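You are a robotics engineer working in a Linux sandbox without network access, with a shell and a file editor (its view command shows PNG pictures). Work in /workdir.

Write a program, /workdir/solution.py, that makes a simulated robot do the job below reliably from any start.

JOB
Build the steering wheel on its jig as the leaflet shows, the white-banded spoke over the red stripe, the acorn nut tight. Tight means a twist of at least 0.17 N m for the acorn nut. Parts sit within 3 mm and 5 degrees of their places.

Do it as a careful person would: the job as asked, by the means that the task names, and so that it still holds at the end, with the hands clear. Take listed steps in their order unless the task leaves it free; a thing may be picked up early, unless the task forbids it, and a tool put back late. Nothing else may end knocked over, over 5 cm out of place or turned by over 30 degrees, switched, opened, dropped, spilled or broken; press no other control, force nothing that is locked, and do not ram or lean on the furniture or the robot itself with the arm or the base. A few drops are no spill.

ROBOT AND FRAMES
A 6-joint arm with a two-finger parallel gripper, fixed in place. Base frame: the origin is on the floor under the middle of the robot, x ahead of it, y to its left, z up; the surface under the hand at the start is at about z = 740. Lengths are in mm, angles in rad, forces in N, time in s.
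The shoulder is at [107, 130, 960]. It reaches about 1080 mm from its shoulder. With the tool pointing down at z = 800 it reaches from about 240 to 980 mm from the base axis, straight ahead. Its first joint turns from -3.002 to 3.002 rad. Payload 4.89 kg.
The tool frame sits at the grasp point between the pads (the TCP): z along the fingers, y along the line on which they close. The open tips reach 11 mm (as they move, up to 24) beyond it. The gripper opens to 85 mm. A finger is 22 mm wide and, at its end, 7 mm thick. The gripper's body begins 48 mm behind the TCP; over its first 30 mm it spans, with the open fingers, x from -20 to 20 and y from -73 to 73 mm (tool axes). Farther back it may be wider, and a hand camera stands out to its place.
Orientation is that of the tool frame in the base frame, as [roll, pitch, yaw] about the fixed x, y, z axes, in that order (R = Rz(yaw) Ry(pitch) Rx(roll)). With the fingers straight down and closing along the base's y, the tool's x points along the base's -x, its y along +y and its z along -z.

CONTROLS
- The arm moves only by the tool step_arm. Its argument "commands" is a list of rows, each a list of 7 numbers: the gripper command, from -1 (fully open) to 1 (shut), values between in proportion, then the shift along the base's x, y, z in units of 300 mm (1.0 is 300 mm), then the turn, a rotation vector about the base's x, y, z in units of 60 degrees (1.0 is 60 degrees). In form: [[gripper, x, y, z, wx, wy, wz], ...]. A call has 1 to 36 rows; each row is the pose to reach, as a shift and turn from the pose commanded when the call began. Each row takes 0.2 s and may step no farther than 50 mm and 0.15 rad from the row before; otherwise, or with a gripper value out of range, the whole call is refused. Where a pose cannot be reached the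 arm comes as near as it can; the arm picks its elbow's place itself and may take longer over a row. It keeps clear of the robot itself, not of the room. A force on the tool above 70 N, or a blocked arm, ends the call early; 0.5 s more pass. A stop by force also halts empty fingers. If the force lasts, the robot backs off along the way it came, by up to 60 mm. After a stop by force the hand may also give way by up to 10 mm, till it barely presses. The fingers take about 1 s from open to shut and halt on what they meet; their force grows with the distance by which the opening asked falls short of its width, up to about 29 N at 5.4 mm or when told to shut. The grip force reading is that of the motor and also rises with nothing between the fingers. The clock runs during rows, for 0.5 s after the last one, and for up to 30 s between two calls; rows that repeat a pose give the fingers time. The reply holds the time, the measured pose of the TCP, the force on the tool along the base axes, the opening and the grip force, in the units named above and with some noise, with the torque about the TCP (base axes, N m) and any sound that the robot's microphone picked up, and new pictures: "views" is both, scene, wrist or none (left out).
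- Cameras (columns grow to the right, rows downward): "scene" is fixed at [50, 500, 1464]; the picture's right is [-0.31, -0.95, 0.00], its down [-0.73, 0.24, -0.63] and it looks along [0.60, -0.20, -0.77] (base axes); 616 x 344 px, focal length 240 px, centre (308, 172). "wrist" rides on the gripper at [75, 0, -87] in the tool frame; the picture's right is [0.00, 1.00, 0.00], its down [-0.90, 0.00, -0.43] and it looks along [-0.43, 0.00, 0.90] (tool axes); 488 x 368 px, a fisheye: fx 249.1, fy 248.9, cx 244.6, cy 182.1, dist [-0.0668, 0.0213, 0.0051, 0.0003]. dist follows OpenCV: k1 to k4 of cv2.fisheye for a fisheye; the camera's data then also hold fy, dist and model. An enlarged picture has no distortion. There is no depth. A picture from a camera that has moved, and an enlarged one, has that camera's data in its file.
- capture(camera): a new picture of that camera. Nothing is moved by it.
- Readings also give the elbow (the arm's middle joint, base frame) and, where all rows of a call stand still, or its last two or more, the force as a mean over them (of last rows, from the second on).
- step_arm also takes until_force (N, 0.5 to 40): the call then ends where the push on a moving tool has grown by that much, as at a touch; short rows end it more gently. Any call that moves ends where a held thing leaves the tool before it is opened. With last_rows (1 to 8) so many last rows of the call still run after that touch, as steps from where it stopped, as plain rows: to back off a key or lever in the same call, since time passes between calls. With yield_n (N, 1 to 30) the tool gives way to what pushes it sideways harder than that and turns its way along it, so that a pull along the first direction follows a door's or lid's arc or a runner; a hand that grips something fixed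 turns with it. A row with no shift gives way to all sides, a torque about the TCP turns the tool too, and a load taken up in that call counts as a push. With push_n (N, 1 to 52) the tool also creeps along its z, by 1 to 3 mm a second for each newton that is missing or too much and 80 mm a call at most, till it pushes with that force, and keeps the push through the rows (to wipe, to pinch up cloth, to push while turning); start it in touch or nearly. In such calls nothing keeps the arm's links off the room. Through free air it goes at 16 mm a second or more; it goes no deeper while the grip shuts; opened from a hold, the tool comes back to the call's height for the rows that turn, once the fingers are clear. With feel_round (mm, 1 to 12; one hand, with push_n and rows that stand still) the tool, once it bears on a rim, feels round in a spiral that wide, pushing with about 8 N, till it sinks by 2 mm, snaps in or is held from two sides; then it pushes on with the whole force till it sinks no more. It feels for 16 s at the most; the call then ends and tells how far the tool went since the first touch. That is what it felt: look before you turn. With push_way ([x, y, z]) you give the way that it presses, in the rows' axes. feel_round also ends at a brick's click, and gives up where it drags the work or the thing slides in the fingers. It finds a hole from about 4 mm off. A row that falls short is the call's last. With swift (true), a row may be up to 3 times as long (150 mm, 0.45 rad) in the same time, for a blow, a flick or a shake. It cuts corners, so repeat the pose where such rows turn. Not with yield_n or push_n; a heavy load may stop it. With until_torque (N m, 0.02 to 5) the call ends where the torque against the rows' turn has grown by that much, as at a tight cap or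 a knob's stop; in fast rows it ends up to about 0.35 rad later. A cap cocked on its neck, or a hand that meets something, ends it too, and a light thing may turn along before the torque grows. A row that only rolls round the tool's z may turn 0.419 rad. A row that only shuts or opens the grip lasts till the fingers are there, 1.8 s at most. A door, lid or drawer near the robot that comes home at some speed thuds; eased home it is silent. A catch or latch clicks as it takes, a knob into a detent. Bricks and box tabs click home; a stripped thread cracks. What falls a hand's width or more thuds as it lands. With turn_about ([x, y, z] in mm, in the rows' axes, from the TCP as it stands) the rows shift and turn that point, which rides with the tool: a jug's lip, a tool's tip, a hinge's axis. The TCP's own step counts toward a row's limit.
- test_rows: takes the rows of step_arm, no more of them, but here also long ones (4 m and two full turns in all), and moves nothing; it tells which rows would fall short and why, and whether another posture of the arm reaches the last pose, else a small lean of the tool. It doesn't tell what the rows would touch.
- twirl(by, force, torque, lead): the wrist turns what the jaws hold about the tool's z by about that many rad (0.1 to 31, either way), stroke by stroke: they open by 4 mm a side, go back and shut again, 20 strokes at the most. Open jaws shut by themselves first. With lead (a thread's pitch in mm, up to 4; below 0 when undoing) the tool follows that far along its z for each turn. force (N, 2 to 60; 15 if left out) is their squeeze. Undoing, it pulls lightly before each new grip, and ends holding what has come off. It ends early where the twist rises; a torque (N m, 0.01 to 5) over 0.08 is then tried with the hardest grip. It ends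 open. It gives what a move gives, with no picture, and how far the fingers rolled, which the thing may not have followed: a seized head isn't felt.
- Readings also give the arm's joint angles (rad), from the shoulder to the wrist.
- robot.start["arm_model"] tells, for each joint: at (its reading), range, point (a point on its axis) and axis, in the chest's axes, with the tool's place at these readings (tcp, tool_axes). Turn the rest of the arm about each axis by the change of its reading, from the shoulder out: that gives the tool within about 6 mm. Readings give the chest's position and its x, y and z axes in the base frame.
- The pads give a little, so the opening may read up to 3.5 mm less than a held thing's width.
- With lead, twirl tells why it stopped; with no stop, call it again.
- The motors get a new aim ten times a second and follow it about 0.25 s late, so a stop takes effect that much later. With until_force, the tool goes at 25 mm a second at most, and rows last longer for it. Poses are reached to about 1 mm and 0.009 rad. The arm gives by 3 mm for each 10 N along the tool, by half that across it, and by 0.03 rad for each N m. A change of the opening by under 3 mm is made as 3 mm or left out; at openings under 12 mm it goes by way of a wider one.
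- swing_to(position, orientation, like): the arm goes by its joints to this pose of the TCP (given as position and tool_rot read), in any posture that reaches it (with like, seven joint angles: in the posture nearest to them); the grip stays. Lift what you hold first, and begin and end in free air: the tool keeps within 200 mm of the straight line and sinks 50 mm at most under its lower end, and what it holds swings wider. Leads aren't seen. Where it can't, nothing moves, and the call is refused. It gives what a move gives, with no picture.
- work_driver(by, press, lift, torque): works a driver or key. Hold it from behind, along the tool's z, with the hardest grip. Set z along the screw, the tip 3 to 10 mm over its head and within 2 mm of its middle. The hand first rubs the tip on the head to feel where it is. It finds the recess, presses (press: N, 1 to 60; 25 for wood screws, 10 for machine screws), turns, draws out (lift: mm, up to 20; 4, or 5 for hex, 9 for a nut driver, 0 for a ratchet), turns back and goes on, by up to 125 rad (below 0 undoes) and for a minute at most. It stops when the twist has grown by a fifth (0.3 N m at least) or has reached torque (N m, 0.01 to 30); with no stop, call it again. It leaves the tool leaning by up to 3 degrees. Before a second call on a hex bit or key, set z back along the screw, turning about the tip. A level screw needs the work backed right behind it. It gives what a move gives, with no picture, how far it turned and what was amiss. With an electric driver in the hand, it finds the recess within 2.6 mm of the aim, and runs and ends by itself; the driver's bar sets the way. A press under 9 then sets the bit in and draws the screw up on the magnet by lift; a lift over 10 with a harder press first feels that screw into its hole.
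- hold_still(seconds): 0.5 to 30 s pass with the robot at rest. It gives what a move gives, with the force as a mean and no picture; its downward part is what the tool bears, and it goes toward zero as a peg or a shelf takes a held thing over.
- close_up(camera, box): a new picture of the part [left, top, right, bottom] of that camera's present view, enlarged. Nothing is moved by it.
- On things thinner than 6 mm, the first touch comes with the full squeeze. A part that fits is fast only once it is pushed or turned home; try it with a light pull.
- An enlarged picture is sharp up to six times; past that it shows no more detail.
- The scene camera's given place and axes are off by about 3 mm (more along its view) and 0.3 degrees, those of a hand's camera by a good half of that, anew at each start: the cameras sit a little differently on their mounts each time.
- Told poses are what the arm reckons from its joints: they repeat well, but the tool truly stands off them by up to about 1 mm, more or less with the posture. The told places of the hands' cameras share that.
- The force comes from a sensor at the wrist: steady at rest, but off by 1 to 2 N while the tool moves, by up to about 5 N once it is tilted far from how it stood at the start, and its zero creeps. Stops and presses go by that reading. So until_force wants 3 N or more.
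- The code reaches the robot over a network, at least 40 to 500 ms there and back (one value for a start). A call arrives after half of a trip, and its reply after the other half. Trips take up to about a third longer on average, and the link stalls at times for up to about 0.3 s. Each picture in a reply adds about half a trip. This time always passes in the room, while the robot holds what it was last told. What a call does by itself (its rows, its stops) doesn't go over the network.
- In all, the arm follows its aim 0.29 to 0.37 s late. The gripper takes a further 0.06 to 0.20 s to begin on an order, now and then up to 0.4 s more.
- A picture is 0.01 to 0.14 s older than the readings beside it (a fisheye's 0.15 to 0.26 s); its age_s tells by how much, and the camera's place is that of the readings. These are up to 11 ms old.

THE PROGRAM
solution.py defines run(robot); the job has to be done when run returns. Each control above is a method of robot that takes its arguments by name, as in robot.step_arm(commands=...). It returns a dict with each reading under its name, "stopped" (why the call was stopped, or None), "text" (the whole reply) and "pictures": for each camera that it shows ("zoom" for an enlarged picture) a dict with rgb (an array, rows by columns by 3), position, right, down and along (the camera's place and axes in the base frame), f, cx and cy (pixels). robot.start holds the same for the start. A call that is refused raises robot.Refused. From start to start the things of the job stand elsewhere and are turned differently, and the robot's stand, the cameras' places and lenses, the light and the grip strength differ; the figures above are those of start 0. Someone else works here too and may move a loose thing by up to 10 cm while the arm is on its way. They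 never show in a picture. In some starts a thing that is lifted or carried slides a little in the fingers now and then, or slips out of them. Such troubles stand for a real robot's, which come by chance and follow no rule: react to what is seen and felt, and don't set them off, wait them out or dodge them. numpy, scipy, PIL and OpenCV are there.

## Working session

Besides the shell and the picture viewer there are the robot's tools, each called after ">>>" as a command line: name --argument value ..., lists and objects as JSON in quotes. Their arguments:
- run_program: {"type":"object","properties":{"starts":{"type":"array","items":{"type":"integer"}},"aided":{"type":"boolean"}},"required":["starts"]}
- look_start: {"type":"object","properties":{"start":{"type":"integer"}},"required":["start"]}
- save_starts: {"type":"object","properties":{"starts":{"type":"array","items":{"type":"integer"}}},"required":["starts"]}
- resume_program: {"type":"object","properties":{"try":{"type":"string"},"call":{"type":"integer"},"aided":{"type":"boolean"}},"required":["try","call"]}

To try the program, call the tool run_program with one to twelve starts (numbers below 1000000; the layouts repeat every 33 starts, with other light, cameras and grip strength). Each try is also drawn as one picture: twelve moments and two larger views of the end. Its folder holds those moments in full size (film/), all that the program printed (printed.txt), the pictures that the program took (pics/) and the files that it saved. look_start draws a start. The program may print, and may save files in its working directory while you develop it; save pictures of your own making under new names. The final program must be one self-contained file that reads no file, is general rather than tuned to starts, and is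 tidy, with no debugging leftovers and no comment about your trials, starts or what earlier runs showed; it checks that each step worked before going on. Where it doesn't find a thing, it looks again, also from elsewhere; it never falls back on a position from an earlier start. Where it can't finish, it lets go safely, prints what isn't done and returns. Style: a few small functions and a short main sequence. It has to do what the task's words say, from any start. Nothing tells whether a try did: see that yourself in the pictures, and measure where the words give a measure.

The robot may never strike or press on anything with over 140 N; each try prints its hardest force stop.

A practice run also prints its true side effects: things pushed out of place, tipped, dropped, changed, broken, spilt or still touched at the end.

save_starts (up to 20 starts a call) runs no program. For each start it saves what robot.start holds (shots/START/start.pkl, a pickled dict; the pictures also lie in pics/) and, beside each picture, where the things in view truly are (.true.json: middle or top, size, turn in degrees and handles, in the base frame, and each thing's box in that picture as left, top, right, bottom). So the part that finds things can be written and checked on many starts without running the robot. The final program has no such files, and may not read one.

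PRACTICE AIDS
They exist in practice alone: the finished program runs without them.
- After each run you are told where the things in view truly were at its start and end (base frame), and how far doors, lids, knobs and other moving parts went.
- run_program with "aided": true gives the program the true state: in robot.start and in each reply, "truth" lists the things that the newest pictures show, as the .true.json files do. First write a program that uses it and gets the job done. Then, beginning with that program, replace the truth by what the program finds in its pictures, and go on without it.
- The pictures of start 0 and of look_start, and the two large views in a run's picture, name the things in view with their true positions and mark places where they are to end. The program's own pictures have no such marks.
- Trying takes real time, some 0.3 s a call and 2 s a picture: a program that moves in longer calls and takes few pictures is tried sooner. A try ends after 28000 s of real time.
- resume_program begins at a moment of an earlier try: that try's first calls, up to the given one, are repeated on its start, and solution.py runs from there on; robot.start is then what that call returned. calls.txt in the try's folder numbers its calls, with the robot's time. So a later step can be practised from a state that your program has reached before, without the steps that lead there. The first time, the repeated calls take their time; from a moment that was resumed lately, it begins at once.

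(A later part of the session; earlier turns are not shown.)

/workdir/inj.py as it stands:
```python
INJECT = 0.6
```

```bash
cd /workdir && ls && wc -l core.py edges.py parts.py bench.py main.py dev.py inj.py && cat main.py
```

```text
a.png
bench.py
build.py
core.py
dev.py
devlib.py
ed.py
edges.py
exp_hang.py
exp_nut.py
exp_nut2.py
exp_slip.py
exp_stop.py
exp_turn.py
exp_window.py
inj.py
jigs.pkl
lay.py
lay2.py
m.png
main.py
main_look.py
meas1.py
meas2.py
off.py
off1.py
off2.py
off3.py
off4.py
off5.py
old
old2
parts.py
pic.py
pics
rep.py
rep2.py
res.py
resume.py
runs
shots
show.py
solution.py
start0
t1.py
t10.py
t2.py
t3.py
t4.py
t5.py
t6.py
t7.py
t8.py
t9.py
t_con.py
t_nut.py
t_nut2.py
t_nut3.py
t_nut4.py
tile.py
  263 core.py
  133 edges.py
  216 parts.py
  173 bench.py
  469 main.py
   42 dev.py
    1 inj.py
 1297 total


# ---------------------------------------------------------------- taking and moving parts

LEANS = [(pitch, roll) for pitch in span(0.7, 0.175) for roll in span(0.26, 0.13)]
LOOK_FROM = 60.0


def holds(kind, leans):
    """Tool poses on the part, in its own frame, each with how awkward it is."""
    for floor in (kind.floor, 7, 13):
        for pitch, roll in leans:
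            low = 11 * abs(np.sin(pitch)) + (kind.width / 2 + 7.5) * abs(np.sin(roll))
            if floor + low > kind.top - 2:
                continue
            for spot in kind.spots:
                hold = raised(spot, floor + low) @ pose(pitch=pitch, roll=roll) @ DOWN @ pose(z=-tip_length(kind.width))
                backward, camera_low = hold[:3, 0] @ kind.key < 0, max(0, -hold[2, 0])
                yield (np.linalg.norm((spot - kind.spots[0])[:2, 3]) + 25 * backward + 8 * (floor - kind.floor)
                       + 40 * abs(pitch) + 150 * abs(roll) + 40 * camera_low), hold


def aim(seat, part, hold):
    """The seat, turned for a round part so that the tool needn't follow the part's own turn."""
    return seat @ pose(yaw=-yaw_of(hold)) if part.kind in (PLATE, NUT) else seat


def in_reach(tool):
    return reachable(tool) and reachable(raised(tool, LOOK_FROM))


def choose_grip(bench, part, top, leans=((0, 0),), seat=None):
    """The best (hold, opening) that is clear of the heights in top, and that serves at the seat too."""
    here = bench.arm.tool[:3, 0]
    for _, hold in sorted(holds(part.kind, leans), key=lambda option: option[0] - (part.pose @ option[1])[:3, 0] @ here):
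        tool = part.pose @ hold
        failed = any(np.linalg.norm(apply(inv(T) @ tool, [0, 30, 0]) - [0, 30, 0]) < 7 for T in bench.failed_grips)
        if not failed and in_reach(tool) and (seat is None or reachable(aim(seat, part, hold) @ hold)):
            for opening in part.kind.width + np.array([18, 12, 7]):
                if bench.gap(top, apply(tool, hand(opening))) > 0.5:
                    return hold, opening
    return None


def righting_moves(part):
    """Ways to right a tipped part: the tool's poses from the grip on; the last is the way out.

    A felloe is taken by one end, swung under the hand and laid over on its other end.
    A spoke is rolled till it settles on its next face. The nut is turned dome upwards.
    """
    tips = DOWN @ pose(z=-tip_length(part.kind.width))
    if part.kind is FELLOE:
        for side in (1, -1):
            end = part.pose @ pose(-114) @ pose(yaw=0.35 * side) @ pose(114, 0, 11, -side * np.pi / 2)
            yield [end @ pose(x, 0, z, pitch=pitch) @ pose(z=-1.5) @ tips
                   for x, z, pitch in ((0, 0, -0.87), (0, 102, -0.87), (10, 102, 1.05), (10, 84, 1.05),
                                       (65, 60, 0.6), (105, -2, 0), (105, 20, 0))]
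    elif part.kind is SPOKE:
        for side, yaw in product((1, -1), (0, np.pi)):
            yield [part.pose @ pose(9, 0, 9, yaw) @ pose(0, -side * y, z, roll=side * roll) @ pose(z=2) @ tips
                   for y, z, roll in ((0, 0, 0), (0, 18, 0), (0, 14, 0.97), (0, 0, 0.97), (25, 8, 0.97))]
    elif part.kind is NUT:
        yield [part.pose @ pose(-5, 0, z, np.pi, pitch) @ pose(z=-4) @ tips
               for z, pitch in ((12, -0.7), (35, -0.7), (30, 0.7), (10, 0.7), (45, 0.7))]


def way_to_right(bench, part, top):
    """Righting moves for which the bench has room and the arm has reach."""
    if bench.gap(cv2.dilate(top, disc(1.6 * part.kind.width)), part.outline()) < -1:
        return None
    room = np.where(MAP[..., 0] > 220, 400, np.where(top > 0, top + 10, -20))
    for moves in righting_moves(part):
        rolls = [posture(T)[1] for T in moves]
        if np.ptp(rolls) < 2 and all(reachable(T, 0.4) and in_reach(T) and bench.gap(room, apply(T, hand(40))) > 0
                                     for T in moves):
            return moves
    return None


def useful_grip(bench, part, top, seat):
    """A grip with which the part can go to the seat, or be righted if it is tipped."""
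    if not part.tipped:
        return choose_grip(bench, part, top, seat=seat)
    moves = way_to_right(bench, part, top)
    return moves and (inv(part.pose) @ moves[0], part.kind.width + 16)


def free_place(bench, part, seat):
    """Where the held part can be laid down so that it is clear of the wheel and easy to take again."""
    top, wide = bench.obstacles(2), bench.obstacles(24)
    wide[(RADIUS < 220) | (cv2.erode(UNCLUTTERED.astype(np.uint8), disc(30)) == 0)] = 99
    room = np.where(top > 0, top, -40)
    places = grid(bench.jig, 200, 560, 20, 0).reshape(-1, 3)
    places = places[np.abs(np.linalg.norm(places[:, :2] - FIRST_AXIS[:2], axis=1) - 620) < 240]
    places = places[np.argsort(np.linalg.norm(places - part.pose[:3, 3], axis=1))]
    for tipped in [True, False] if part.tipped and seat is not None else [False]:
        for place in places:
            for turn in sorted(span(3.0, 0.5), key=abs):
                trial = Part(part.kind, pose(*place, yaw_of(part.pose) + turn))
                trial.tipped, tool = tipped, trial.pose @ part.hold
                if (bench.gap(wide, trial.outline()) > -1 and in_reach(tool)
                        and bench.gap(room, apply(tool, hand(part.kind.width + 12))) > 0
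                        and useful_grip(bench, trial, cv2.dilate(top, disc(4)), seat)):
                    return trial.pose
    raise Trouble('there is no free place on the bench')


def in_fingers(arm, part):
    return arm.grip > 0.9 and -4.5 < arm.opening - part.kind.width < 10


def check_grip(arm, part):
    if not in_fingers(arm, part):
        raise Trouble(f'the {part.kind.name} is not in the fingers')


def find_in_hand(arm, part):
    """Measures how the part sits in the fingers: as it did, sunk between them, or shifted and swung."""
    check_grip(arm, part)
    view, kind = arm.look(), part.kind
    pads = pose(z=tip_length(kind.width) - 6)
    frame, to_pads = arm.tool @ pads, inv(part.hold @ pads)
    edges = moved(to_pads, kind.edges)
    sunk = search(view, edges, frame, 0, 0, span(8, 1) + 6, 0, 0, 0)
    swung = search(view, edges, frame, span(9, 1.5), 0, span(7.5, 1.5) + 4.5, 0, span(0.24, 0.03), 0)
    results = []
    for handicap, guess, doubt in ((0, frame, [1, 0.5, 0.15, 0.002, 0.002, 0.006]),
                                   (0.05, sunk, [0.4, 0.5, 1, 0.002, 0.003, 0.006]),
                                   (0.1, swung, [2, 0.5, 1, 0.002, 0.03, 0.006])):
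        found, _, share = fit([view], edges, guess, doubt, (2, 1.4, 1, 0.7, 0.5, 0.5))
        shift = np.linalg.norm(apply(found, edges[:, :3]) - apply(frame, edges[:, :3]), axis=1).max()
        if not handicap or shift > 2.8:
            results.append((share - handicap, share, found))
    _, share, found = max(results, key=lambda result: result[0])
    d = inv(frame) @ found; note('  in hand', d[:3, 3].round(1), (1000 * cv2.Rodrigues(d[:3, :3])[0].ravel()).round(), *(f'{r[1]:.2f}' for r in results), 'MOVED' * int(share != results[0][1]))  #D
    keep('hand', view, kind.name, arm.tool @ inv(part.hold), found @ to_pads)  #D
    if share < 0.4 or (inv(frame) @ found)[2, 2] < np.cos(0.12):
        raise Trouble(f'the {kind.name} does not sit in the fingers as it should')
    part.pose = found @ to_pads
    part.hold = inv(part.pose) @ arm.tool


def grasp(bench, part, hold, opening):
    arm, tool = bench.arm, part.pose @ hold
    bench.loose = [other for other in bench.loose if other is not part]
    bench.failed_grips.append(tool)
    arm.fingers(opening)
    arm.move(raised(tool, 28))
    arm.move(tool, step=5, until_force=6)
    part.hold = inv(part.pose) @ arm.tool
    tips = apply(part.hold, [0, 0, tip_length(part.kind.width)])[2]
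    if (arm.tool - tool)[2, 3] > 2.5 and tips > part.kind.top - 5:
        raise Trouble(f'the fingers met something on their way to the {part.kind.name}')
    arm.fingers(0)
    note('  gripped', arm.opening, round(tips, 1), arm.reply['contact_force'], arm.reply['time'])  #D
    check_grip(arm, part)
    arm.load, bench.failed_grips = part, []


def carry(bench, part, goal):
    arm = bench.arm
    arm.move(raised(arm.tool, 30))
    check_grip(arm, part)
    inject(bench, part, goal)  #D
    bench.travel(goal)
    check_grip(arm, part)


def let_go(arm):
    if arm.grip > 0.9 and arm.opening > 5:
        arm.fingers(arm.opening + 12)
    arm.load = None
    arm.move(raised(arm.tool, LOOK_FROM))
    arm.fingers(85)


def set_down(bench, part, seat=None):
    """Lays the held part on a free place, from which it can go on to the seat."""
    arm, place = bench.arm, free_place(bench, part, seat)
    note('  set down at', local(bench, place))  #D
    carry(bench, part, raised(place @ part.hold, 30))
    arm.move(raised(place @ part.hold, -12), step=4, until_force=4)
    let_go(arm)
    part.pose = place
    bench.loose.append(part)


def turn_over(bench, part, seat):
    """Rights the held part where it lies."""
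    arm = bench.arm
    _, lifted, swung, *lowering, way_out = way_to_right(bench, part, bench.obstacles(2))
    note('  TURN over', part.kind.name, local(bench, part.pose))  #D
    arm.move(lifted, swung)
    check_grip(arm, part)
    arm.move(*lowering, step=4, until_force=20 if part.kind is FELLOE else 5)
    arm.fingers(arm.opening + 5)
    arm.move(way_out, step=5)
    let_go(arm)
    bench.loose.append(part)
    bench.look_round(part.pose[:3, 3])


# ---------------------------------------------------------------- fitting parts

def line_up(arm, part, target):
    """Brings the held part to the target; the last corrections are for its hole."""
    arm.move(target @ part.hold)
    for _ in range(2):
        miss = apply(target, part.kind.key) - apply(arm.tool @ inv(part.hold), part.kind.key)
        if np.hypot(*miss[:2]) > 0.4:
            arm.move(pose(*miss[:2]) @ arm.tool)


def work_in(arm, reach):
    """Circles the tool under a light push, so that the part in or under the fingers finds its way down."""
    turns = np.arange(1, 25)
    radii = reach * np.minimum(np.minimum(turns / 12, 1), (24 - turns) / 4)
    start = arm.tool
    arm.follow([pose(r * np.cos(k * np.pi / 4), r * np.sin(k * np.pi / 4)) @ start for k, r in zip(turns, radii)], push_n=4)
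    note('  WORKED in', (arm.tool - start)[:3, 3].round(1), arm.reply['contact_force'], arm.reply['stopped'])  #D


def height_over(seat, arm, part):
    """How far the held part's middle or its hole is above the seat."""
    return apply(inv(seat) @ arm.tool @ inv(part.hold), [(0, 0, 0), part.kind.key])[:, 2].max()


def engage(bench, part, seat):
    """Takes the held part to the jig and lowers it onto its pin, dowels or stud."""
    arm, kind = bench.arm, part.kind
    rise, engaged = {SPOKE: (21, 12.5), FELLOE: (21, 10), PLATE: (29, 3), NUT: (14, 13)}[kind]
    carry(bench, part, raised(seat @ part.hold, rise + 12))
    for _ in range(4):
        find_in_hand(arm, part)
        line_up(arm, part, raised(seat, rise))
        arm.move(raised(arm.tool, -rise - 4), step=3, until_force=5)
        note('  down', (inv(seat) @ arm.tool @ inv(part.hold))[:3, 3].round(1), bool(arm.reply['stopped']))  #D
        if height_over(seat, arm, part) > engaged:
            work_in(arm, 1.6)
        find_in_hand(arm, part)
        if height_over(seat, arm, part) < engaged:
            return
        arm.move(raised(arm.tool, rise - height_over(seat, arm, part) + 4))
    raise Trouble(f'the {kind.name} does not go into its place')


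def on_top(seat, part):
    """The tool pose at which the shut finger tips touch the seated part."""
    return seat @ pose(*part.kind.spots[0][:2, 3], part.kind.height + tip_length(0), yaw_of(part.hold)) @ DOWN


def press(arm, touch, above=14):
    """Presses down with the shut finger tips and tells how far above the touch pose they bear."""
    arm.move(at_height(arm.tool, touch[2, 3] + above), raised(touch, above))
    if arm.grip < 1:
        arm.fingers(0)
    arm.move(raised(touch, -6), step=3, until_force=5)
    note('  pressed', round((arm.tool - touch)[2, 3], 1), bool(arm.reply['stopped']), 'HIGH' * int(abs((arm.tool - touch)[2, 3]) > 1.8))  #D
    return (arm.tool - touch)[2, 3]


def press_home(arm, part, seat):
    """Lets go of the engaged part and presses it down. If it hangs it is rubbed in, or else taken again."""
    touch = on_top(seat, part)
    arm.fingers(arm.opening + 10)
    proud = press(arm, touch)
    for _ in range(3):
        if proud > 1.8:
            work_in(arm, 3)
            proud = press(arm, touch)
    if abs(proud) > 1.8:
        arm.move(raised(arm.tool, 4))
        arm.fingers(part.kind.width + 12)
        arm.move(raised(touch, proud - 11), step=3, until_force=5)
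        arm.fingers(0)
        raise Trouble(f'the {part.kind.name} does not go home')


def screw_down(arm, part, seat):
    """Starts the nut on the stud and turns it till it is tight. If it isn't home then, it is taken off again."""
    arm.follow([arm.tool] * 3, push_n=8, feel_round=3)
    note('  felt', (inv(seat) @ arm.tool @ inv(part.hold))[:3, 3].round(1), arm.reply['stopped'])  #D
    stop = ''
    for _ in range(3):
        stop = stop or arm.twirl(by=20, torque=0.3, lead=1.5)
        note('  twirl', (inv(seat) @ arm.tool @ inv(part.hold))[:3, 3].round(1), stop, arm.opening)  #D
    gripping = arm.tool
    if 'torque asked for' not in stop or press(arm, on_top(seat, part)) > 2.5:
        arm.move(raised(arm.tool, 4))
        arm.fingers(part.kind.width + 12)
        arm.move(gripping, step=3, until_force=5)
        for _ in range(3):
            if not in_fingers(arm, part):
                arm.twirl(by=-20, torque=0.8, lead=-1.5)
        raise Trouble('the acorn nut did not come tight on the plate')


def insert(bench, part, seat):
    arm, kind = bench.arm, part.kind
    find_in_hand(arm, part)
    seat = aim(seat, part, part.hold)
    engage(bench, part, seat)
    if kind is NUT:
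        screw_down(arm, part, seat)
    elif kind is not PLATE:
        press_home(arm, part, seat)
    let_go(arm)
    part.pose = seat
    bench.built.append(part)
    bench.before = bench.look_at_jig()


# ---------------------------------------------------------------- the job

def distance(part, other):
    return np.linalg.norm(part.outline()[:, None, :2] - other.outline()[:, :2], axis=-1).min()


def candidates(bench, step):
    """The loose parts that could be meant, those near the jig first."""
    for shift in (0, 60, None):
        parts = [part for part in bench.loose if part.kind is step.kind and (part.king or not step.king)]
        if parts:
            return sorted(parts, key=lambda part: np.linalg.norm(part.outline() - bench.jig[:3, 3], axis=1).min())
        if shift is None:
            raise Trouble(f'the {step.name} was not found')
        note('  SURVEY')  #D
        bench.survey(shift)


def plan(bench, step):
    """The part to take next, its grip, and what is to be done with it."""
    parts, seated = candidates(bench, step), Part(step.kind, step.seat)
    in_the_way = [part for part in bench.loose if step.kind is SPOKE and distance(part, seated) < 12]
    for part in parts:
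        grip = set(in_the_way) <= {part} and useful_grip(bench, part, bench.obstacles(2, part), step.seat)
        if grip:
            return part, grip, turn_over if part.tipped else insert
    for part in in_the_way + parts + sorted(bench.loose, key=lambda other: distance(other, parts[0]))[1:3]:
        grip = choose_grip(bench, part, bench.obstacles(2, part), LEANS)
        if grip:
            return part, grip, set_down
    raise Trouble(f'the {step.name} cannot be gripped where it lies')


def approach(bench, step):
    """Goes over the part to take next, until a look from there bears the plan out."""
    arm = bench.arm
    for look in range(7):
        part, grip, action = plan(bench, step)
        above = raised(part.pose @ grip[0], LOOK_FROM)
        away = inv(arm.tool) @ above
        note(' approach', part.kind.name, local(bench, part.pose), action.__name__, grip[0][:3, 3].round(), grip[1], 'seen', getattr(part, 'seen', '-'), 'tipped' * bool(part.tipped))  #D
        if look and np.linalg.norm(away[:3, 3]) < 8 + 6 * look and (away[0, 0] > 0.95 or look > 2):
            return part, grip, action
        bench.travel(above)
        count = len(bench.loose)
        bench.update([arm.look()], part)
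        if len(bench.loose) < count:
            note('  LOST from sight', count, len(bench.loose))  #D
            bench.look_round(part.pose[:3, 3])
    raise Trouble('the part to take next could not be made out')


def fetch_stray(bench, part):
    """Feels how high the stray part lies, takes it and lays it on the bench."""
    arm = bench.arm
    touch = pose(*part.pose[:2, 3], TABLE + part.kind.height + tip_length(0), facing_robot(part.pose[:3, 3])) @ DOWN
    bench.travel(raised(touch, 70))
    part.pose = raised(part.pose, max(0, press(arm, touch, 70)))
    part.king = part.kind is SPOKE and not any(other.king for other in bench.loose + bench.built)
    arm.move(raised(arm.tool, 20))
    grip = choose_grip(bench, part, bench.obstacles(2), LEANS)
    note('  STRAY', part.kind.name, local(bench, part.pose), round(part.pose[2, 3] - TABLE), grip and grip[0][:3, 3].round())  #D
    if not grip:
        raise Trouble(f'the {part.kind.name} lies where it cannot be gripped')
    grasp(bench, part, *grip)
    set_down(bench, part)


def check_built(bench):
    """Presses on each uncovered spoke and felloe that no longer looks as it did."""
    arm, (_, changed) = bench.arm, bench.changes()
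    note('  changed', [round(float(changed[bench.area(part)].mean()), 2) for part in bench.built])  #D
    for part in bench.built[::-1]:
        touch = on_top(part.pose, part)
        uncovered = bench.gap(bench.heights([]), apply(touch, [[0, 0, tip_length(0)]])) > -1
        if part.kind in (SPOKE, FELLOE) and uncovered and changed[bench.area(part)].mean() > 0.15:
            note('  CHECK', part.kind.name, local(bench, part.pose))  #D
            bench.travel(raised(touch, 30))
            bench.built.remove(part)
            arm.load = part
            press_home(arm, part, part.pose)
            let_go(arm)
            bench.built.append(part)


def recover(bench):
    """After a mishap: lays down what is still held, clears away strays and checks what is built."""
    arm = bench.arm
    spot = arm.tool[:3, 3]
    if arm.load and in_fingers(arm, arm.load):
        set_down(bench, arm.load)
    let_go(arm)
    stray = bench.find_stray(spot)
    if stray:
        fetch_stray(bench, stray)
    check_built(bench)


Step = namedtuple('Step', 'name kind seat king', defaults=[False])


def steps(jig):
    """The leaflet's steps, in their order."""
    ways = [jig @ pose(yaw=k * np.pi / 3) for k in range(6)]
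    middle = pose(*jig[:3, 3], facing_robot(jig[:3, 3]))
    spokes = [Step(f'spoke {k + 1}' if k else 'king spoke', SPOKE, T @ pose(105, 0, 20), not k) for k, T in enumerate(ways)]
    felloes = [Step(f'felloe {k + 1}', FELLOE, T @ pose(114, 0, 29)) for k, T in enumerate(ways)]
    return spokes + felloes + [Step('hub plate', PLATE, raised(middle, 38)), Step('acorn nut', NUT, raised(middle, 53))]


def open_steps(bench):
    return [step for step in steps(bench.jig)
            if not any(np.allclose(part.pose[:3, 3], step.seat[:3, 3]) for part in bench.built)]


def build(bench):
    """Works on the first open step until none is left, or until it gets no farther."""
    trouble, most_built, rounds = None, 0, 0
    while open_steps(bench):
        most_built, rounds = max(most_built, len(bench.built)), 0 if len(bench.built) > most_built else rounds + 1
        if rounds > 16:
            raise trouble or Trouble('the part could not be brought to its place')
        try:
            if trouble:
                recover(bench)
            trouble, step = None, open_steps(bench)[0]
            checkpoint(bench, step.name)  #D
            part, grip, action = approach(bench, step)
            grasp(bench, part, *grip)
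            action(bench, part, step.seat if part.kind is step.kind else None)
        except Trouble as mishap:
            note('  TROUBLE', mishap, '|', bench.arm.reply['stopped'], local(bench, bench.arm.tool), round(bench.arm.tool[2, 3] - TABLE), bench.arm.reply['time'])  #D
            trouble = mishap


def withdraw(arm):
    """Lowers what may still be held till it rests, lets go and takes the hand clear."""
    if arm.grip > 0.9 and arm.opening > 5:
        arm.move(at_height(arm.tool, TABLE), step=5, until_force=4)
    if arm.tool[2, 3] < TABLE + 220:
        let_go(arm)
        arm.move(at_height(arm.tool, TABLE + 280))


def run(robot):
    arm, bench = Arm(robot), None
    try:
        bench = Bench(arm)
        note('jig', bench.jig[:2, 3].round(1), arm.mount[:3, 3].round(1), len(bench.loose))  #D
        build(bench)
        note('DONE', arm.reply['time'])  #D
    except Trouble as trouble:
        left = ', '.join(step.name for step in open_steps(bench)) if bench else 'the whole wheel'
        print(f'Not done: {left} ({trouble}).')
    finally:  #D
        dump()  #D
    withdraw(arm)
```

```bash
cd /workdir && cat core.py && cat bench.py
```

```text
"""Builds the steering wheel on its jig: king spoke, five spokes, six felloes, hub plate, acorn nut."""
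from collections import namedtuple
from itertools import product

import cv2
import numpy as np
from scipy.ndimage import maximum_filter1d
from scipy.spatial.transform import Rotation

TABLE = 740.0
FIRST_AXIS = np.array([60.0, 0.0, 960.0])
ARM_LENGTH, WRIST_SIDE, WRIST_OUT, TOOL_LENGTH = 817.0, 133.0, 100.0, 242.0
ROLL_RANGE = 3.04


class Trouble(Exception):
    """A step did not work."""


# ---------------------------------------------------------------- poses

def pose(x=0.0, y=0.0, z=0.0, yaw=0.0, pitch=0.0, roll=0.0):
    T = np.eye(4)
    T[:3, :3] = Rotation.from_euler('xyz', [roll, pitch, yaw]).as_matrix()
    T[:3, 3] = x, y, z
    return T


def nudge(change):
    T = np.eye(4)
    T[:3, :3] = cv2.Rodrigues(np.array(change[3:6], float))[0]
    T[:3, 3] = change[:3]
    return T


def apply(T, points):
    return np.asarray(points, float) @ T[:3, :3].T + T[:3, 3]


def yaw_of(T):
    return np.arctan2(T[1, 0], T[0, 0])


def at_height(T, z):
    return pose(z=z - T[2, 3]) @ T


def raised(T, by):
    return pose(z=by) @ T


def flat(T):
    return pose(T[0, 3], T[1, 3], TABLE, yaw_of(T))


def span(half, step):
    return np.arange(-half, half + 1e-9, step)


def ramp(values, low, high):
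    return np.clip((values - low) / (high - low), 0, 1)


inv = np.linalg.inv
DOWN = pose(roll=np.pi)


def posture(T):
    """The arm's stretch (1 is straight), its last joint's angle and its wrist's height for a tool pose."""
    wrist = T[:3, 3] - TOOL_LENGTH * T[:3, 2] - FIRST_AXIS
    swing = np.arctan2(wrist[1], wrist[0]) - np.arcsin(min(1, WRIST_SIDE / np.hypot(*wrist[:2])))
    side = np.array([-np.sin(swing), np.cos(swing), 0])
    out = np.cross(T[:3, 2], side)
    out /= np.linalg.norm(out)
    wrist -= WRIST_OUT * out + WRIST_SIDE * side
    return np.linalg.norm(wrist) / ARM_LENGTH, np.arctan2(out @ T[:3, 1], -out @ T[:3, 0]), wrist[2] + FIRST_AXIS[2]


def reachable(T, least_stretch=0.0):
    stretch, roll, wrist = posture(T)
    return least_stretch < stretch < 0.992 and abs(roll) < ROLL_RANGE and wrist > TABLE + 105


def tip_length(opening):
    """How far the finger tips stand beyond the TCP."""
    return np.sqrt(57.0 ** 2 - (opening / 2 - 5.5) ** 2) - 32.7


# ---------------------------------------------------------------- pictures

class View:
    """A picture with the pose of its camera and of the tool."""

    def __init__(self, picture, tool=None, opening=None):
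        self.lens = picture
        self.rgb = picture['rgb']
        self.camera = np.eye(4)
        self.camera[:3] = np.column_stack([picture[key] for key in ('right', 'down', 'along', 'position')])
        self.tool, self.opening = tool, opening
        self.log = np.log(cv2.GaussianBlur(self.rgb.astype(np.float32), (0, 0), 0.7) + 12)

    def pixels(self, points, mount=np.eye(4)):
        x, y, z = np.moveaxis(apply(inv(self.camera @ mount), points), -1, 0)
        lens = self.lens
        if lens.get('model') == 'fisheye':
            radius = np.hypot(x, y) + 1e-9
            angle = np.minimum(np.arctan2(radius, z), 1.5)
            scale, corner = angle * np.polyval([*lens['dist'][::-1], 1], angle ** 2) / radius, 0.5
        else:
            scale, corner = 1 / np.maximum(z, 1), 0.0
        return np.stack([lens['cx'] + lens['f'] * x * scale,
                         lens['cy'] + lens.get('fy', lens['f']) * y * scale], -1) - corner

    def sample(self, pixels):
        pixels = pixels.astype(np.float32)
        return cv2.remap(self.log, pixels[..., 0], pixels[..., 1], cv2.INTER_LINEAR,
                         borderMode=cv2.BORDER_REPLICATE)

    def shows(self, points):
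        """Which points are in the picture and not behind the gripper."""
        pixels = self.pixels(points)
        size = np.array(self.rgb.shape[1::-1])
        seen = ((pixels > 3) & (pixels < size - 4)).all(-1)
        if self.tool is None:
            return seen
        if self.lens.get('model') == 'fisheye':
            seen &= np.linalg.norm(pixels - [self.lens['cx'], self.lens['cy']], axis=-1) < self.lens['f']
        eye = apply(inv(self.tool), self.camera[:3, 3])
        ray = apply(inv(self.tool), points) - eye
        for x in (21, 13, 4, -4, -13):
            part = (x - eye[0]) / np.minimum(ray[..., 0], -1e-3)
            y, z = np.abs(eye[1] + part * ray[..., 1]), eye[2] + part * ray[..., 2]
            gap = np.minimum(self.opening / 2 - 1.5, np.maximum(6, 10 + 0.8 * (z + 46)))
            end = tip_length(self.opening) + 2 if x < 20 else -12
            seen &= ~((part < 1) & (z < end) & ((y > gap) | (z < -53)))
        return seen


def grid(frame, half_x, half_y, step, z):
    x, y = np.meshgrid(np.arange(-half_x, half_x + 1e-6, step), np.arange(-half_y, half_y + 1e-6, step))
    return apply(frame, np.stack([x, y, np.full_like(x, z)], -1))


# ---------------------------------------------------------------- the arm

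class Arm:
    def __init__(self, robot):
        self.robot = robot
        self.grip, self.load = -1.0, None
        self.mount = np.eye(4)
        self.eyes, self.drift = [], np.eye(4)
        self.read(robot.start)

    def read(self, reply):
        self.reply = reply
        self.tool = self.drift @ pose(*reply['position'], *reply['tool_rot'][::-1])
        self.opening = reply['gripper_width']
        if reply['stopped'] and 'asked' not in reply['stopped'] and 'left the tool' not in reply['stopped']: note('  STOPPED', reply['stopped'][:90], reply['time'])  #D
        return reply['stopped']

    def follow(self, poses, **options):
        """Runs through tool poses, one a row; gives the reason if it was stopped."""
        for first in range(0, len(poses), 36):
            rows = []
            for T in poses[first:first + 36]:
                turn = Rotation.from_matrix(T[:3, :3] @ self.tool[:3, :3].T).as_rotvec()
                rows.append([self.grip, *((T - self.tool)[:3, 3] / 300).tolist(), *(turn / np.radians(60)).tolist()])
            try:
                if self.read(self.robot.step_arm(commands=rows, **options)):
                    return self.reply['stopped']
            except self.robot.Refused as refusal:
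                raise Trouble(f'a move was refused: {refusal}')

    def move(self, *goals, step=35.0, rest=1, **options):
        """Goes in straight lines through the goals, rolling the way that the last joint allows."""
        poses = [self.tool]
        for goal in goals:
            poses += line(poses[-1], goal, step)
        return self.follow(poses[1:] + poses[-1:] * rest, **options)

    def fingers(self, opening):
        self.grip = float(np.clip(1 - opening / 42.5, -1, 1))
        return self.follow([self.tool] * 2)

    def twirl(self, **options):
        """Turns what the jaws hold, stroke by stroke; gives the reason if it ended early."""
        stop = self.read(self.robot.twirl(force=20, **options))
        self.grip = 1.0 if self.reply['finger_force'] > 10 else 1 - self.opening / 42.5
        return stop or ''

    def look(self):
        """A picture from the hand camera. The tool's told place is shifted to agree with the camera's."""
        view = View(self.robot.capture(camera='wrist')['pictures']['wrist'], None, self.opening)
        told = inv(self.drift) @ self.tool
        if len(self.eyes) < 9:
            self.eyes.append(apply(inv(told), view.camera[:3, 3]))
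        else:
            self.drift = pose(*(view.camera[:3, 3] - apply(told, np.mean(self.eyes, 0))))
        self.tool = view.tool = self.drift @ told
        view.camera = view.camera @ self.mount
        return view


def line(start, goal, step):
    """Poses from start to goal that a row each can take."""
    roll = posture(start)[1], posture(goal)[1]
    bare = [T @ pose(yaw=-angle) for T, angle in zip((start, goal), roll)]
    turn = Rotation.from_matrix(bare[0][:3, :3].T @ bare[1][:3, :3]).as_rotvec()
    spin = np.linalg.norm(turn + [0, 0, roll[1] - roll[0]]) + 0.3 * np.linalg.norm(turn[:2])
    count = int(max(1, np.ceil(np.linalg.norm((goal - start)[:3, 3]) / step), np.ceil(spin / 0.125)))
    poses = []
    for part in np.arange(1, count + 1) / count:
        T = bare[0] @ nudge([0, 0, 0, *(turn * part)]) @ pose(yaw=roll[0] + (roll[1] - roll[0]) * part)
        T[:3, 3] = start[:3, 3] + (goal - start)[:3, 3] * part
        poses.append(T)
    return poses


# ---------------------------------------------------------------- the jig

def spot_jig(view):
    """The middle of the wooden ring with the brass hub in it, roughly."""
    points = grid(pose(500, 0), 600, 1000, 3, TABLE + 24)
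    colour = view.sample(view.pixels(points))
    seen = view.shows(points)
    red = np.clip(colour[..., 0] - colour[..., 1], 0, 0.5) * seen
    yellow = np.clip(colour[..., 1] - colour[..., 2], 0, 0.8) * seen
    radius = np.linalg.norm(grid(pose(), 132, 132, 3, 0), axis=-1)

    def ring(inner, outer):
        band = (radius > inner) & (radius < outer)
        return band / band.sum()

    score = np.minimum(cv2.filter2D(red, -1, ring(100, 128) - ring(55, 88)),
                       cv2.filter2D(yellow, -1, ring(10, 45) - ring(55, 88)))
    best = np.unravel_index(score.argmax(), score.shape)
    return points[best][:2] if score[best] > 0.12 else None


def stripe_way(view, middle):
    angles = np.radians(np.arange(360))
    radii = np.arange(58, 88, 4.0)[:, None]
    points = np.stack([middle[0] + radii * np.cos(angles), middle[1] + radii * np.sin(angles),
                       np.full((len(radii), 360), TABLE + 12)], -1)
    colour = view.sample(view.pixels(points))
    red = ((colour[..., 0] + colour[..., 2] - 2 * colour[..., 1]) * view.shows(points)).mean(0)
    red = np.convolve(np.tile(red - np.median(red), 3), np.ones(25) / 25, 'same')[360:720]
    return angles[red.argmax()] if red.max() > 0.3 else None


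def over(point, height, yaw, ahead=45.0):
    """The tool pose that puts the point in the clear middle of the hand camera's view."""
    T = pose(point[0], point[1], height, yaw) @ pose(x=-ahead) @ DOWN
    while posture(T)[0] > 0.98:
        inward = (FIRST_AXIS - T[:3, 3]) * [1, 1, 0]
        T = pose(*(10 * inward / np.linalg.norm(inward))) @ T
    return T


def facing_robot(point):
    """The tool yaw at which the last joint stands mid-range."""
    way = np.asarray(point[:2]) - FIRST_AXIS[:2]
    return np.arctan2(way[1], way[0]) - np.arcsin(WRIST_SIDE / np.hypot(*way)) + np.pi


# ---------------------------------------------------------------- the work place

def find_jig(arm):
    """Looks for the jig, then measures it, and the hand camera's misplacement, from three sides."""
    guess = spot_jig(View(arm.robot.start['pictures']['scene']))
    elsewhere = list(FIRST_AXIS[:2] + arc(550, -60, 100, 5))
    for place in elsewhere if guess is None else [guess] + elsewhere:
        arm.move(over(place, TABLE + 300, facing_robot(place), 10))
        views = [arm.look()]
        middle = spot_jig(views[0])
        way = None if middle is None else stripe_way(views[0], middle)
        if way is None:
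            continue
        jig = pose(*middle, TABLE, way)
        arm.move(over(middle, TABLE + 300, facing_robot(middle), 10))
        for height, turn, ahead in ((170, 0, 45), (88, -2.1, 105), (88, 0, 105), (88, 2.1, 105)):
            arm.move(over(middle, TABLE + height, facing_robot(middle) + turn, ahead))
            views.append(arm.look())
        hints = [fit([view], JIG_EDGES, search(view, JIG_EDGES, jig, span(9, 1.5), span(9, 1.5), span(3, 3), 0, 0,
                                               span(0.04, 0.02)), [3, 3, 3, 0.005, 0.005, 0.03])[0] for view in views]
        jig, mount, share = fit(views, JIG_EDGES, flat(hints[1]),
                                [5, 5, 0.05, 0.002, 0.002, 0.05, 1.5, 1.5, 2.5, 0.004, 0.004, 0.004],
                                (2, 2, 1.4, 1, 0.7, 0.5, 0.5), hints)
        arm.move(at_height(arm.tool, TABLE + 290))
        note('jig share', share)  #D
        if share > 0.5:
            arm.mount = mount
            return flat(jig)
    raise Trouble('the jig was not found')


def leaflet_heights(tints):
    """The leaflet on the map: a slope that rises from its white front edge."""
    white = ramp(-tints[..., 1], 0.03, 0.1).astype(np.float32)
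    found = []
    for yaw in span(0.4, 0.02):
        x, y, _ = np.moveaxis(grid(pose(yaw=-yaw), 110, 220, CELL, 0), -1, 0)
        behind, before = ((np.abs(x - middle) < 8) & (np.abs(y) < 210) for middle in (8, -12))
        score = cv2.filter2D(white, -1, behind / behind.sum() - before / before.sum(), borderType=cv2.BORDER_CONSTANT)
        score[MAP[..., 0] < 170] = 0
        found.append((score.max(), pose(*MAP.reshape(-1, 3)[score.argmax()], yaw)))
    score, frame = max(found, key=lambda item: item[0])
    x, y, _ = np.moveaxis(apply(inv(frame), MAP), -1, 0)
    return np.clip(2.6 * (x + 6), 0, 270) * (np.abs(y) < 225) * (score > 0.25)


def hand(opening):
    """Points on the outside of the hand, in the tool's frame."""
    tip, half = tip_length(opening), opening / 2
    slices = [(11, 11, half, half + 7.5, tip, 3), (11, 11, half, half + 9, tip - 8, 4),
              (12, 12, half, half + 14, tip - 20, 6), (20, 20, half, half + 28, tip - 40, 10),
              (20, 20, 0, 73, -48, 12), (74, 94, 0, 45, -76, 12), (74, 94, 0, 45, -120, 20), (50, 50, 0, 50, -180, 25)]
    points = np.array([(x, y, z) for back, front, inner, outer, z, step in slices
                       for x in np.linspace(-back, front, 2 + int((back + front) / step))
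                       for y in np.linspace(inner, outer, 2 + int((outer - inner) / step))])
    return np.vstack([points, points * [1, -1, 1]])


class Bench:
    """What stands where: the jig, the leaflet, the loose parts and those built in."""

    def __init__(self, arm):
        self.arm = arm
        self.jig = find_jig(arm)
        self.loose, self.built, self.failed_grips = [], [], []
        self.leaflet = 0.0
        self.survey()
        self.before = self.look_at_jig()

    def survey(self, shift=0.0):
        """Looks over the whole bench; gives its tints."""
        views = []
        for y in (540, 305, 70, -165, -400):
            self.travel(over(apply(self.jig, [0, y + shift, 0]), TABLE + 290, yaw_of(self.jig) + np.pi / 2, 75))
            views.append(self.arm.look())
        self.leaflet = leaflet_heights(chart(views, self.jig)[0])
        return self.update(views)

    def look_round(self, point):
        """Looks over the bench near the point, from two sides; gives its tints."""
        views = []
        for turn in (-1.2, 1.2):
            self.travel(over(point, TABLE + 220, facing_robot(point) + turn))
            views.append(self.arm.look())
        return self.update(views)

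    def look_at_jig(self):
        self.travel(over(self.jig[:3, 3], TABLE + 390, facing_robot(self.jig[:3, 3]), 0))
        return self.arm.look()

    def update(self, views, target=None):
        """Finds anew the loose parts that the views show well, and the target; gives the bench's tints."""
        tints, steep = chart(views, self.jig)
        shown = [part for part in self.loose if part is target or (steep[self.area(part)] > 0.68).mean() > 0.9]
        self.loose = [part for part in self.loose if part not in shown]
        for part in detect(tints, steep, (self.heights(self.loose) == 0) & BENCH_TOP, self.jig) + shown:
            view = min(views, key=lambda view: np.linalg.norm((view.camera - part.pose)[:2, 3])
                       + 1000 * (1 - view.shows(part.outline()).mean()))
            taken = self.heights(self.loose) > 0
            if taken[self.area(part)].mean() < 0.3:
                there = refine(view, self.jig, part) or part in shown and coloured(tints)[self.area(part)].mean() > 0.7
                if there and taken[self.area(part)].mean() < 0.06:
                    self.loose.append(part)
        return tints

    def area(self, part):
        return fill(np.zeros(RADIUS.shape, np.uint8), cells(self.jig, part.outline()), 1) > 0

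    def heights(self, parts):
        """The map of how high things stand: the jig, the leaflet, what is built and the given parts."""
        top = np.select([RADIUS < 8, RADIUS < 47, np.abs(RADIUS - 114) < 16, RADIUS < 150], [64, 38, 29, 12])
        top = np.maximum(top, self.leaflet).astype(np.float32)
        for part in sorted(self.built + parts, key=lambda part: part.pose[2, 3]):
            area = self.area(part)
            top[area] = np.maximum(top[area], part.pose[2, 3] - TABLE + part.kind.height)
        return top

    def obstacles(self, margin, without=None):
        return cv2.dilate(self.heights([part for part in self.loose if part is not without]), disc(margin))

    def under(self, top, points):
        """What the map holds at the points' places."""
        column, row = np.moveaxis(np.round(cells(self.jig, points)).astype(int), -1, 0)
        return top[row.clip(0, top.shape[0] - 1), column.clip(0, top.shape[1] - 1)]

    def gap(self, top, points):
        """The least height of the points over the map."""
        return (points[:, 2] - TABLE - self.under(top, points)).min()

    def travel(self, goal):
        """Goes up, across and down to the goal, no higher than the hand and its load need to."""
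        arm, top = self.arm, np.maximum(self.obstacles(12), 14)
        points = hand(arm.opening)
        if arm.load:
            points = np.vstack([points, apply(inv(arm.load.hold), arm.load.kind.outline - [0, 0, 8])])
        path = [arm.tool] + line(arm.tool, goal, 30)
        clear = maximum_filter1d([T[2, 3] + 10 - self.gap(top, apply(T, points)) for T in path], 5)
        heights = np.minimum(np.maximum.accumulate(np.maximum(clear, arm.tool[2, 3])),
                             np.maximum.accumulate(np.maximum(clear, goal[2, 3])[::-1])[::-1])
        if arm.move(*map(at_height, path, heights), goal):
            raise Trouble(f'the arm was stopped on its way: {arm.reply["stopped"]}')

    def missing(self):
        known = [part.kind for part in self.loose + self.built]
        return [kind for kind in (SPOKE, FELLOE, PLATE, NUT) if known.count(kind) < kind.count]

    def changes(self):
        """Looks at the jig: the tints there, and where it differs from how the last step left it."""
        view = self.look_at_jig()
        level = apply(self.jig, MAP + np.interp(RADIUS, [120, 200], [45, 22])[..., None] * [0, 0, 1])
        change = view.sample(view.pixels(level)) - self.before.sample(self.before.pixels(level))
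        change = np.linalg.norm(change - np.median(change[RADIUS < 200], 0), axis=-1)
        keep('change', view, None, self.before.lens, self.before.camera)  #D
        return tint(view, self.jig, level), ramp(change, 0.12, 0.25) * view.shows(level) * (RADIUS < 260)

    def stray_in(self, tints, new):
        """The missing part that best accounts for what is new in the tints, if there is one."""
        new = new * UNCLUTTERED * (self.heights(self.loose) == self.heights([]))
        found = [(score, Part(kind, self.jig @ pose(*MAP[row, column], yaw))) for kind in self.missing()
                 for colour in [brassy(tints) if kind in (PLATE, NUT) else ramp(tints[..., 0], 0.1, 0.25)]
                 for score, column, row, yaw in shapes(kind, np.minimum(colour, 0.3 + new), UNCLUTTERED, 0.38)]
        note('  STRAY look', [(round(float(s), 2), p.kind.name, local(self, p.pose)) for s, p in sorted(found, key=lambda f: -f[0])[:3]], self.arm.reply['time'])  #D
        keep('stray', self.before, None, tints.astype(np.float16), new.astype(np.float16))  #D
        return max(found, key=lambda item: item[0])[1] if found else None

    def find_stray(self, point):
        """Looks for a missing part that lies askew: on the jig, near the point, or farther off."""
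        near = self.look_round(point)
        note('  COUNT', len(self.loose) + len(self.built), [k.name for k in self.missing()])  #D
        return self.missing() and (self.stray_in(*self.changes()) or self.stray_in(near, self.heights([]) == 0)
                                   or self.stray_in(self.survey(), self.heights([]) == 0))
```

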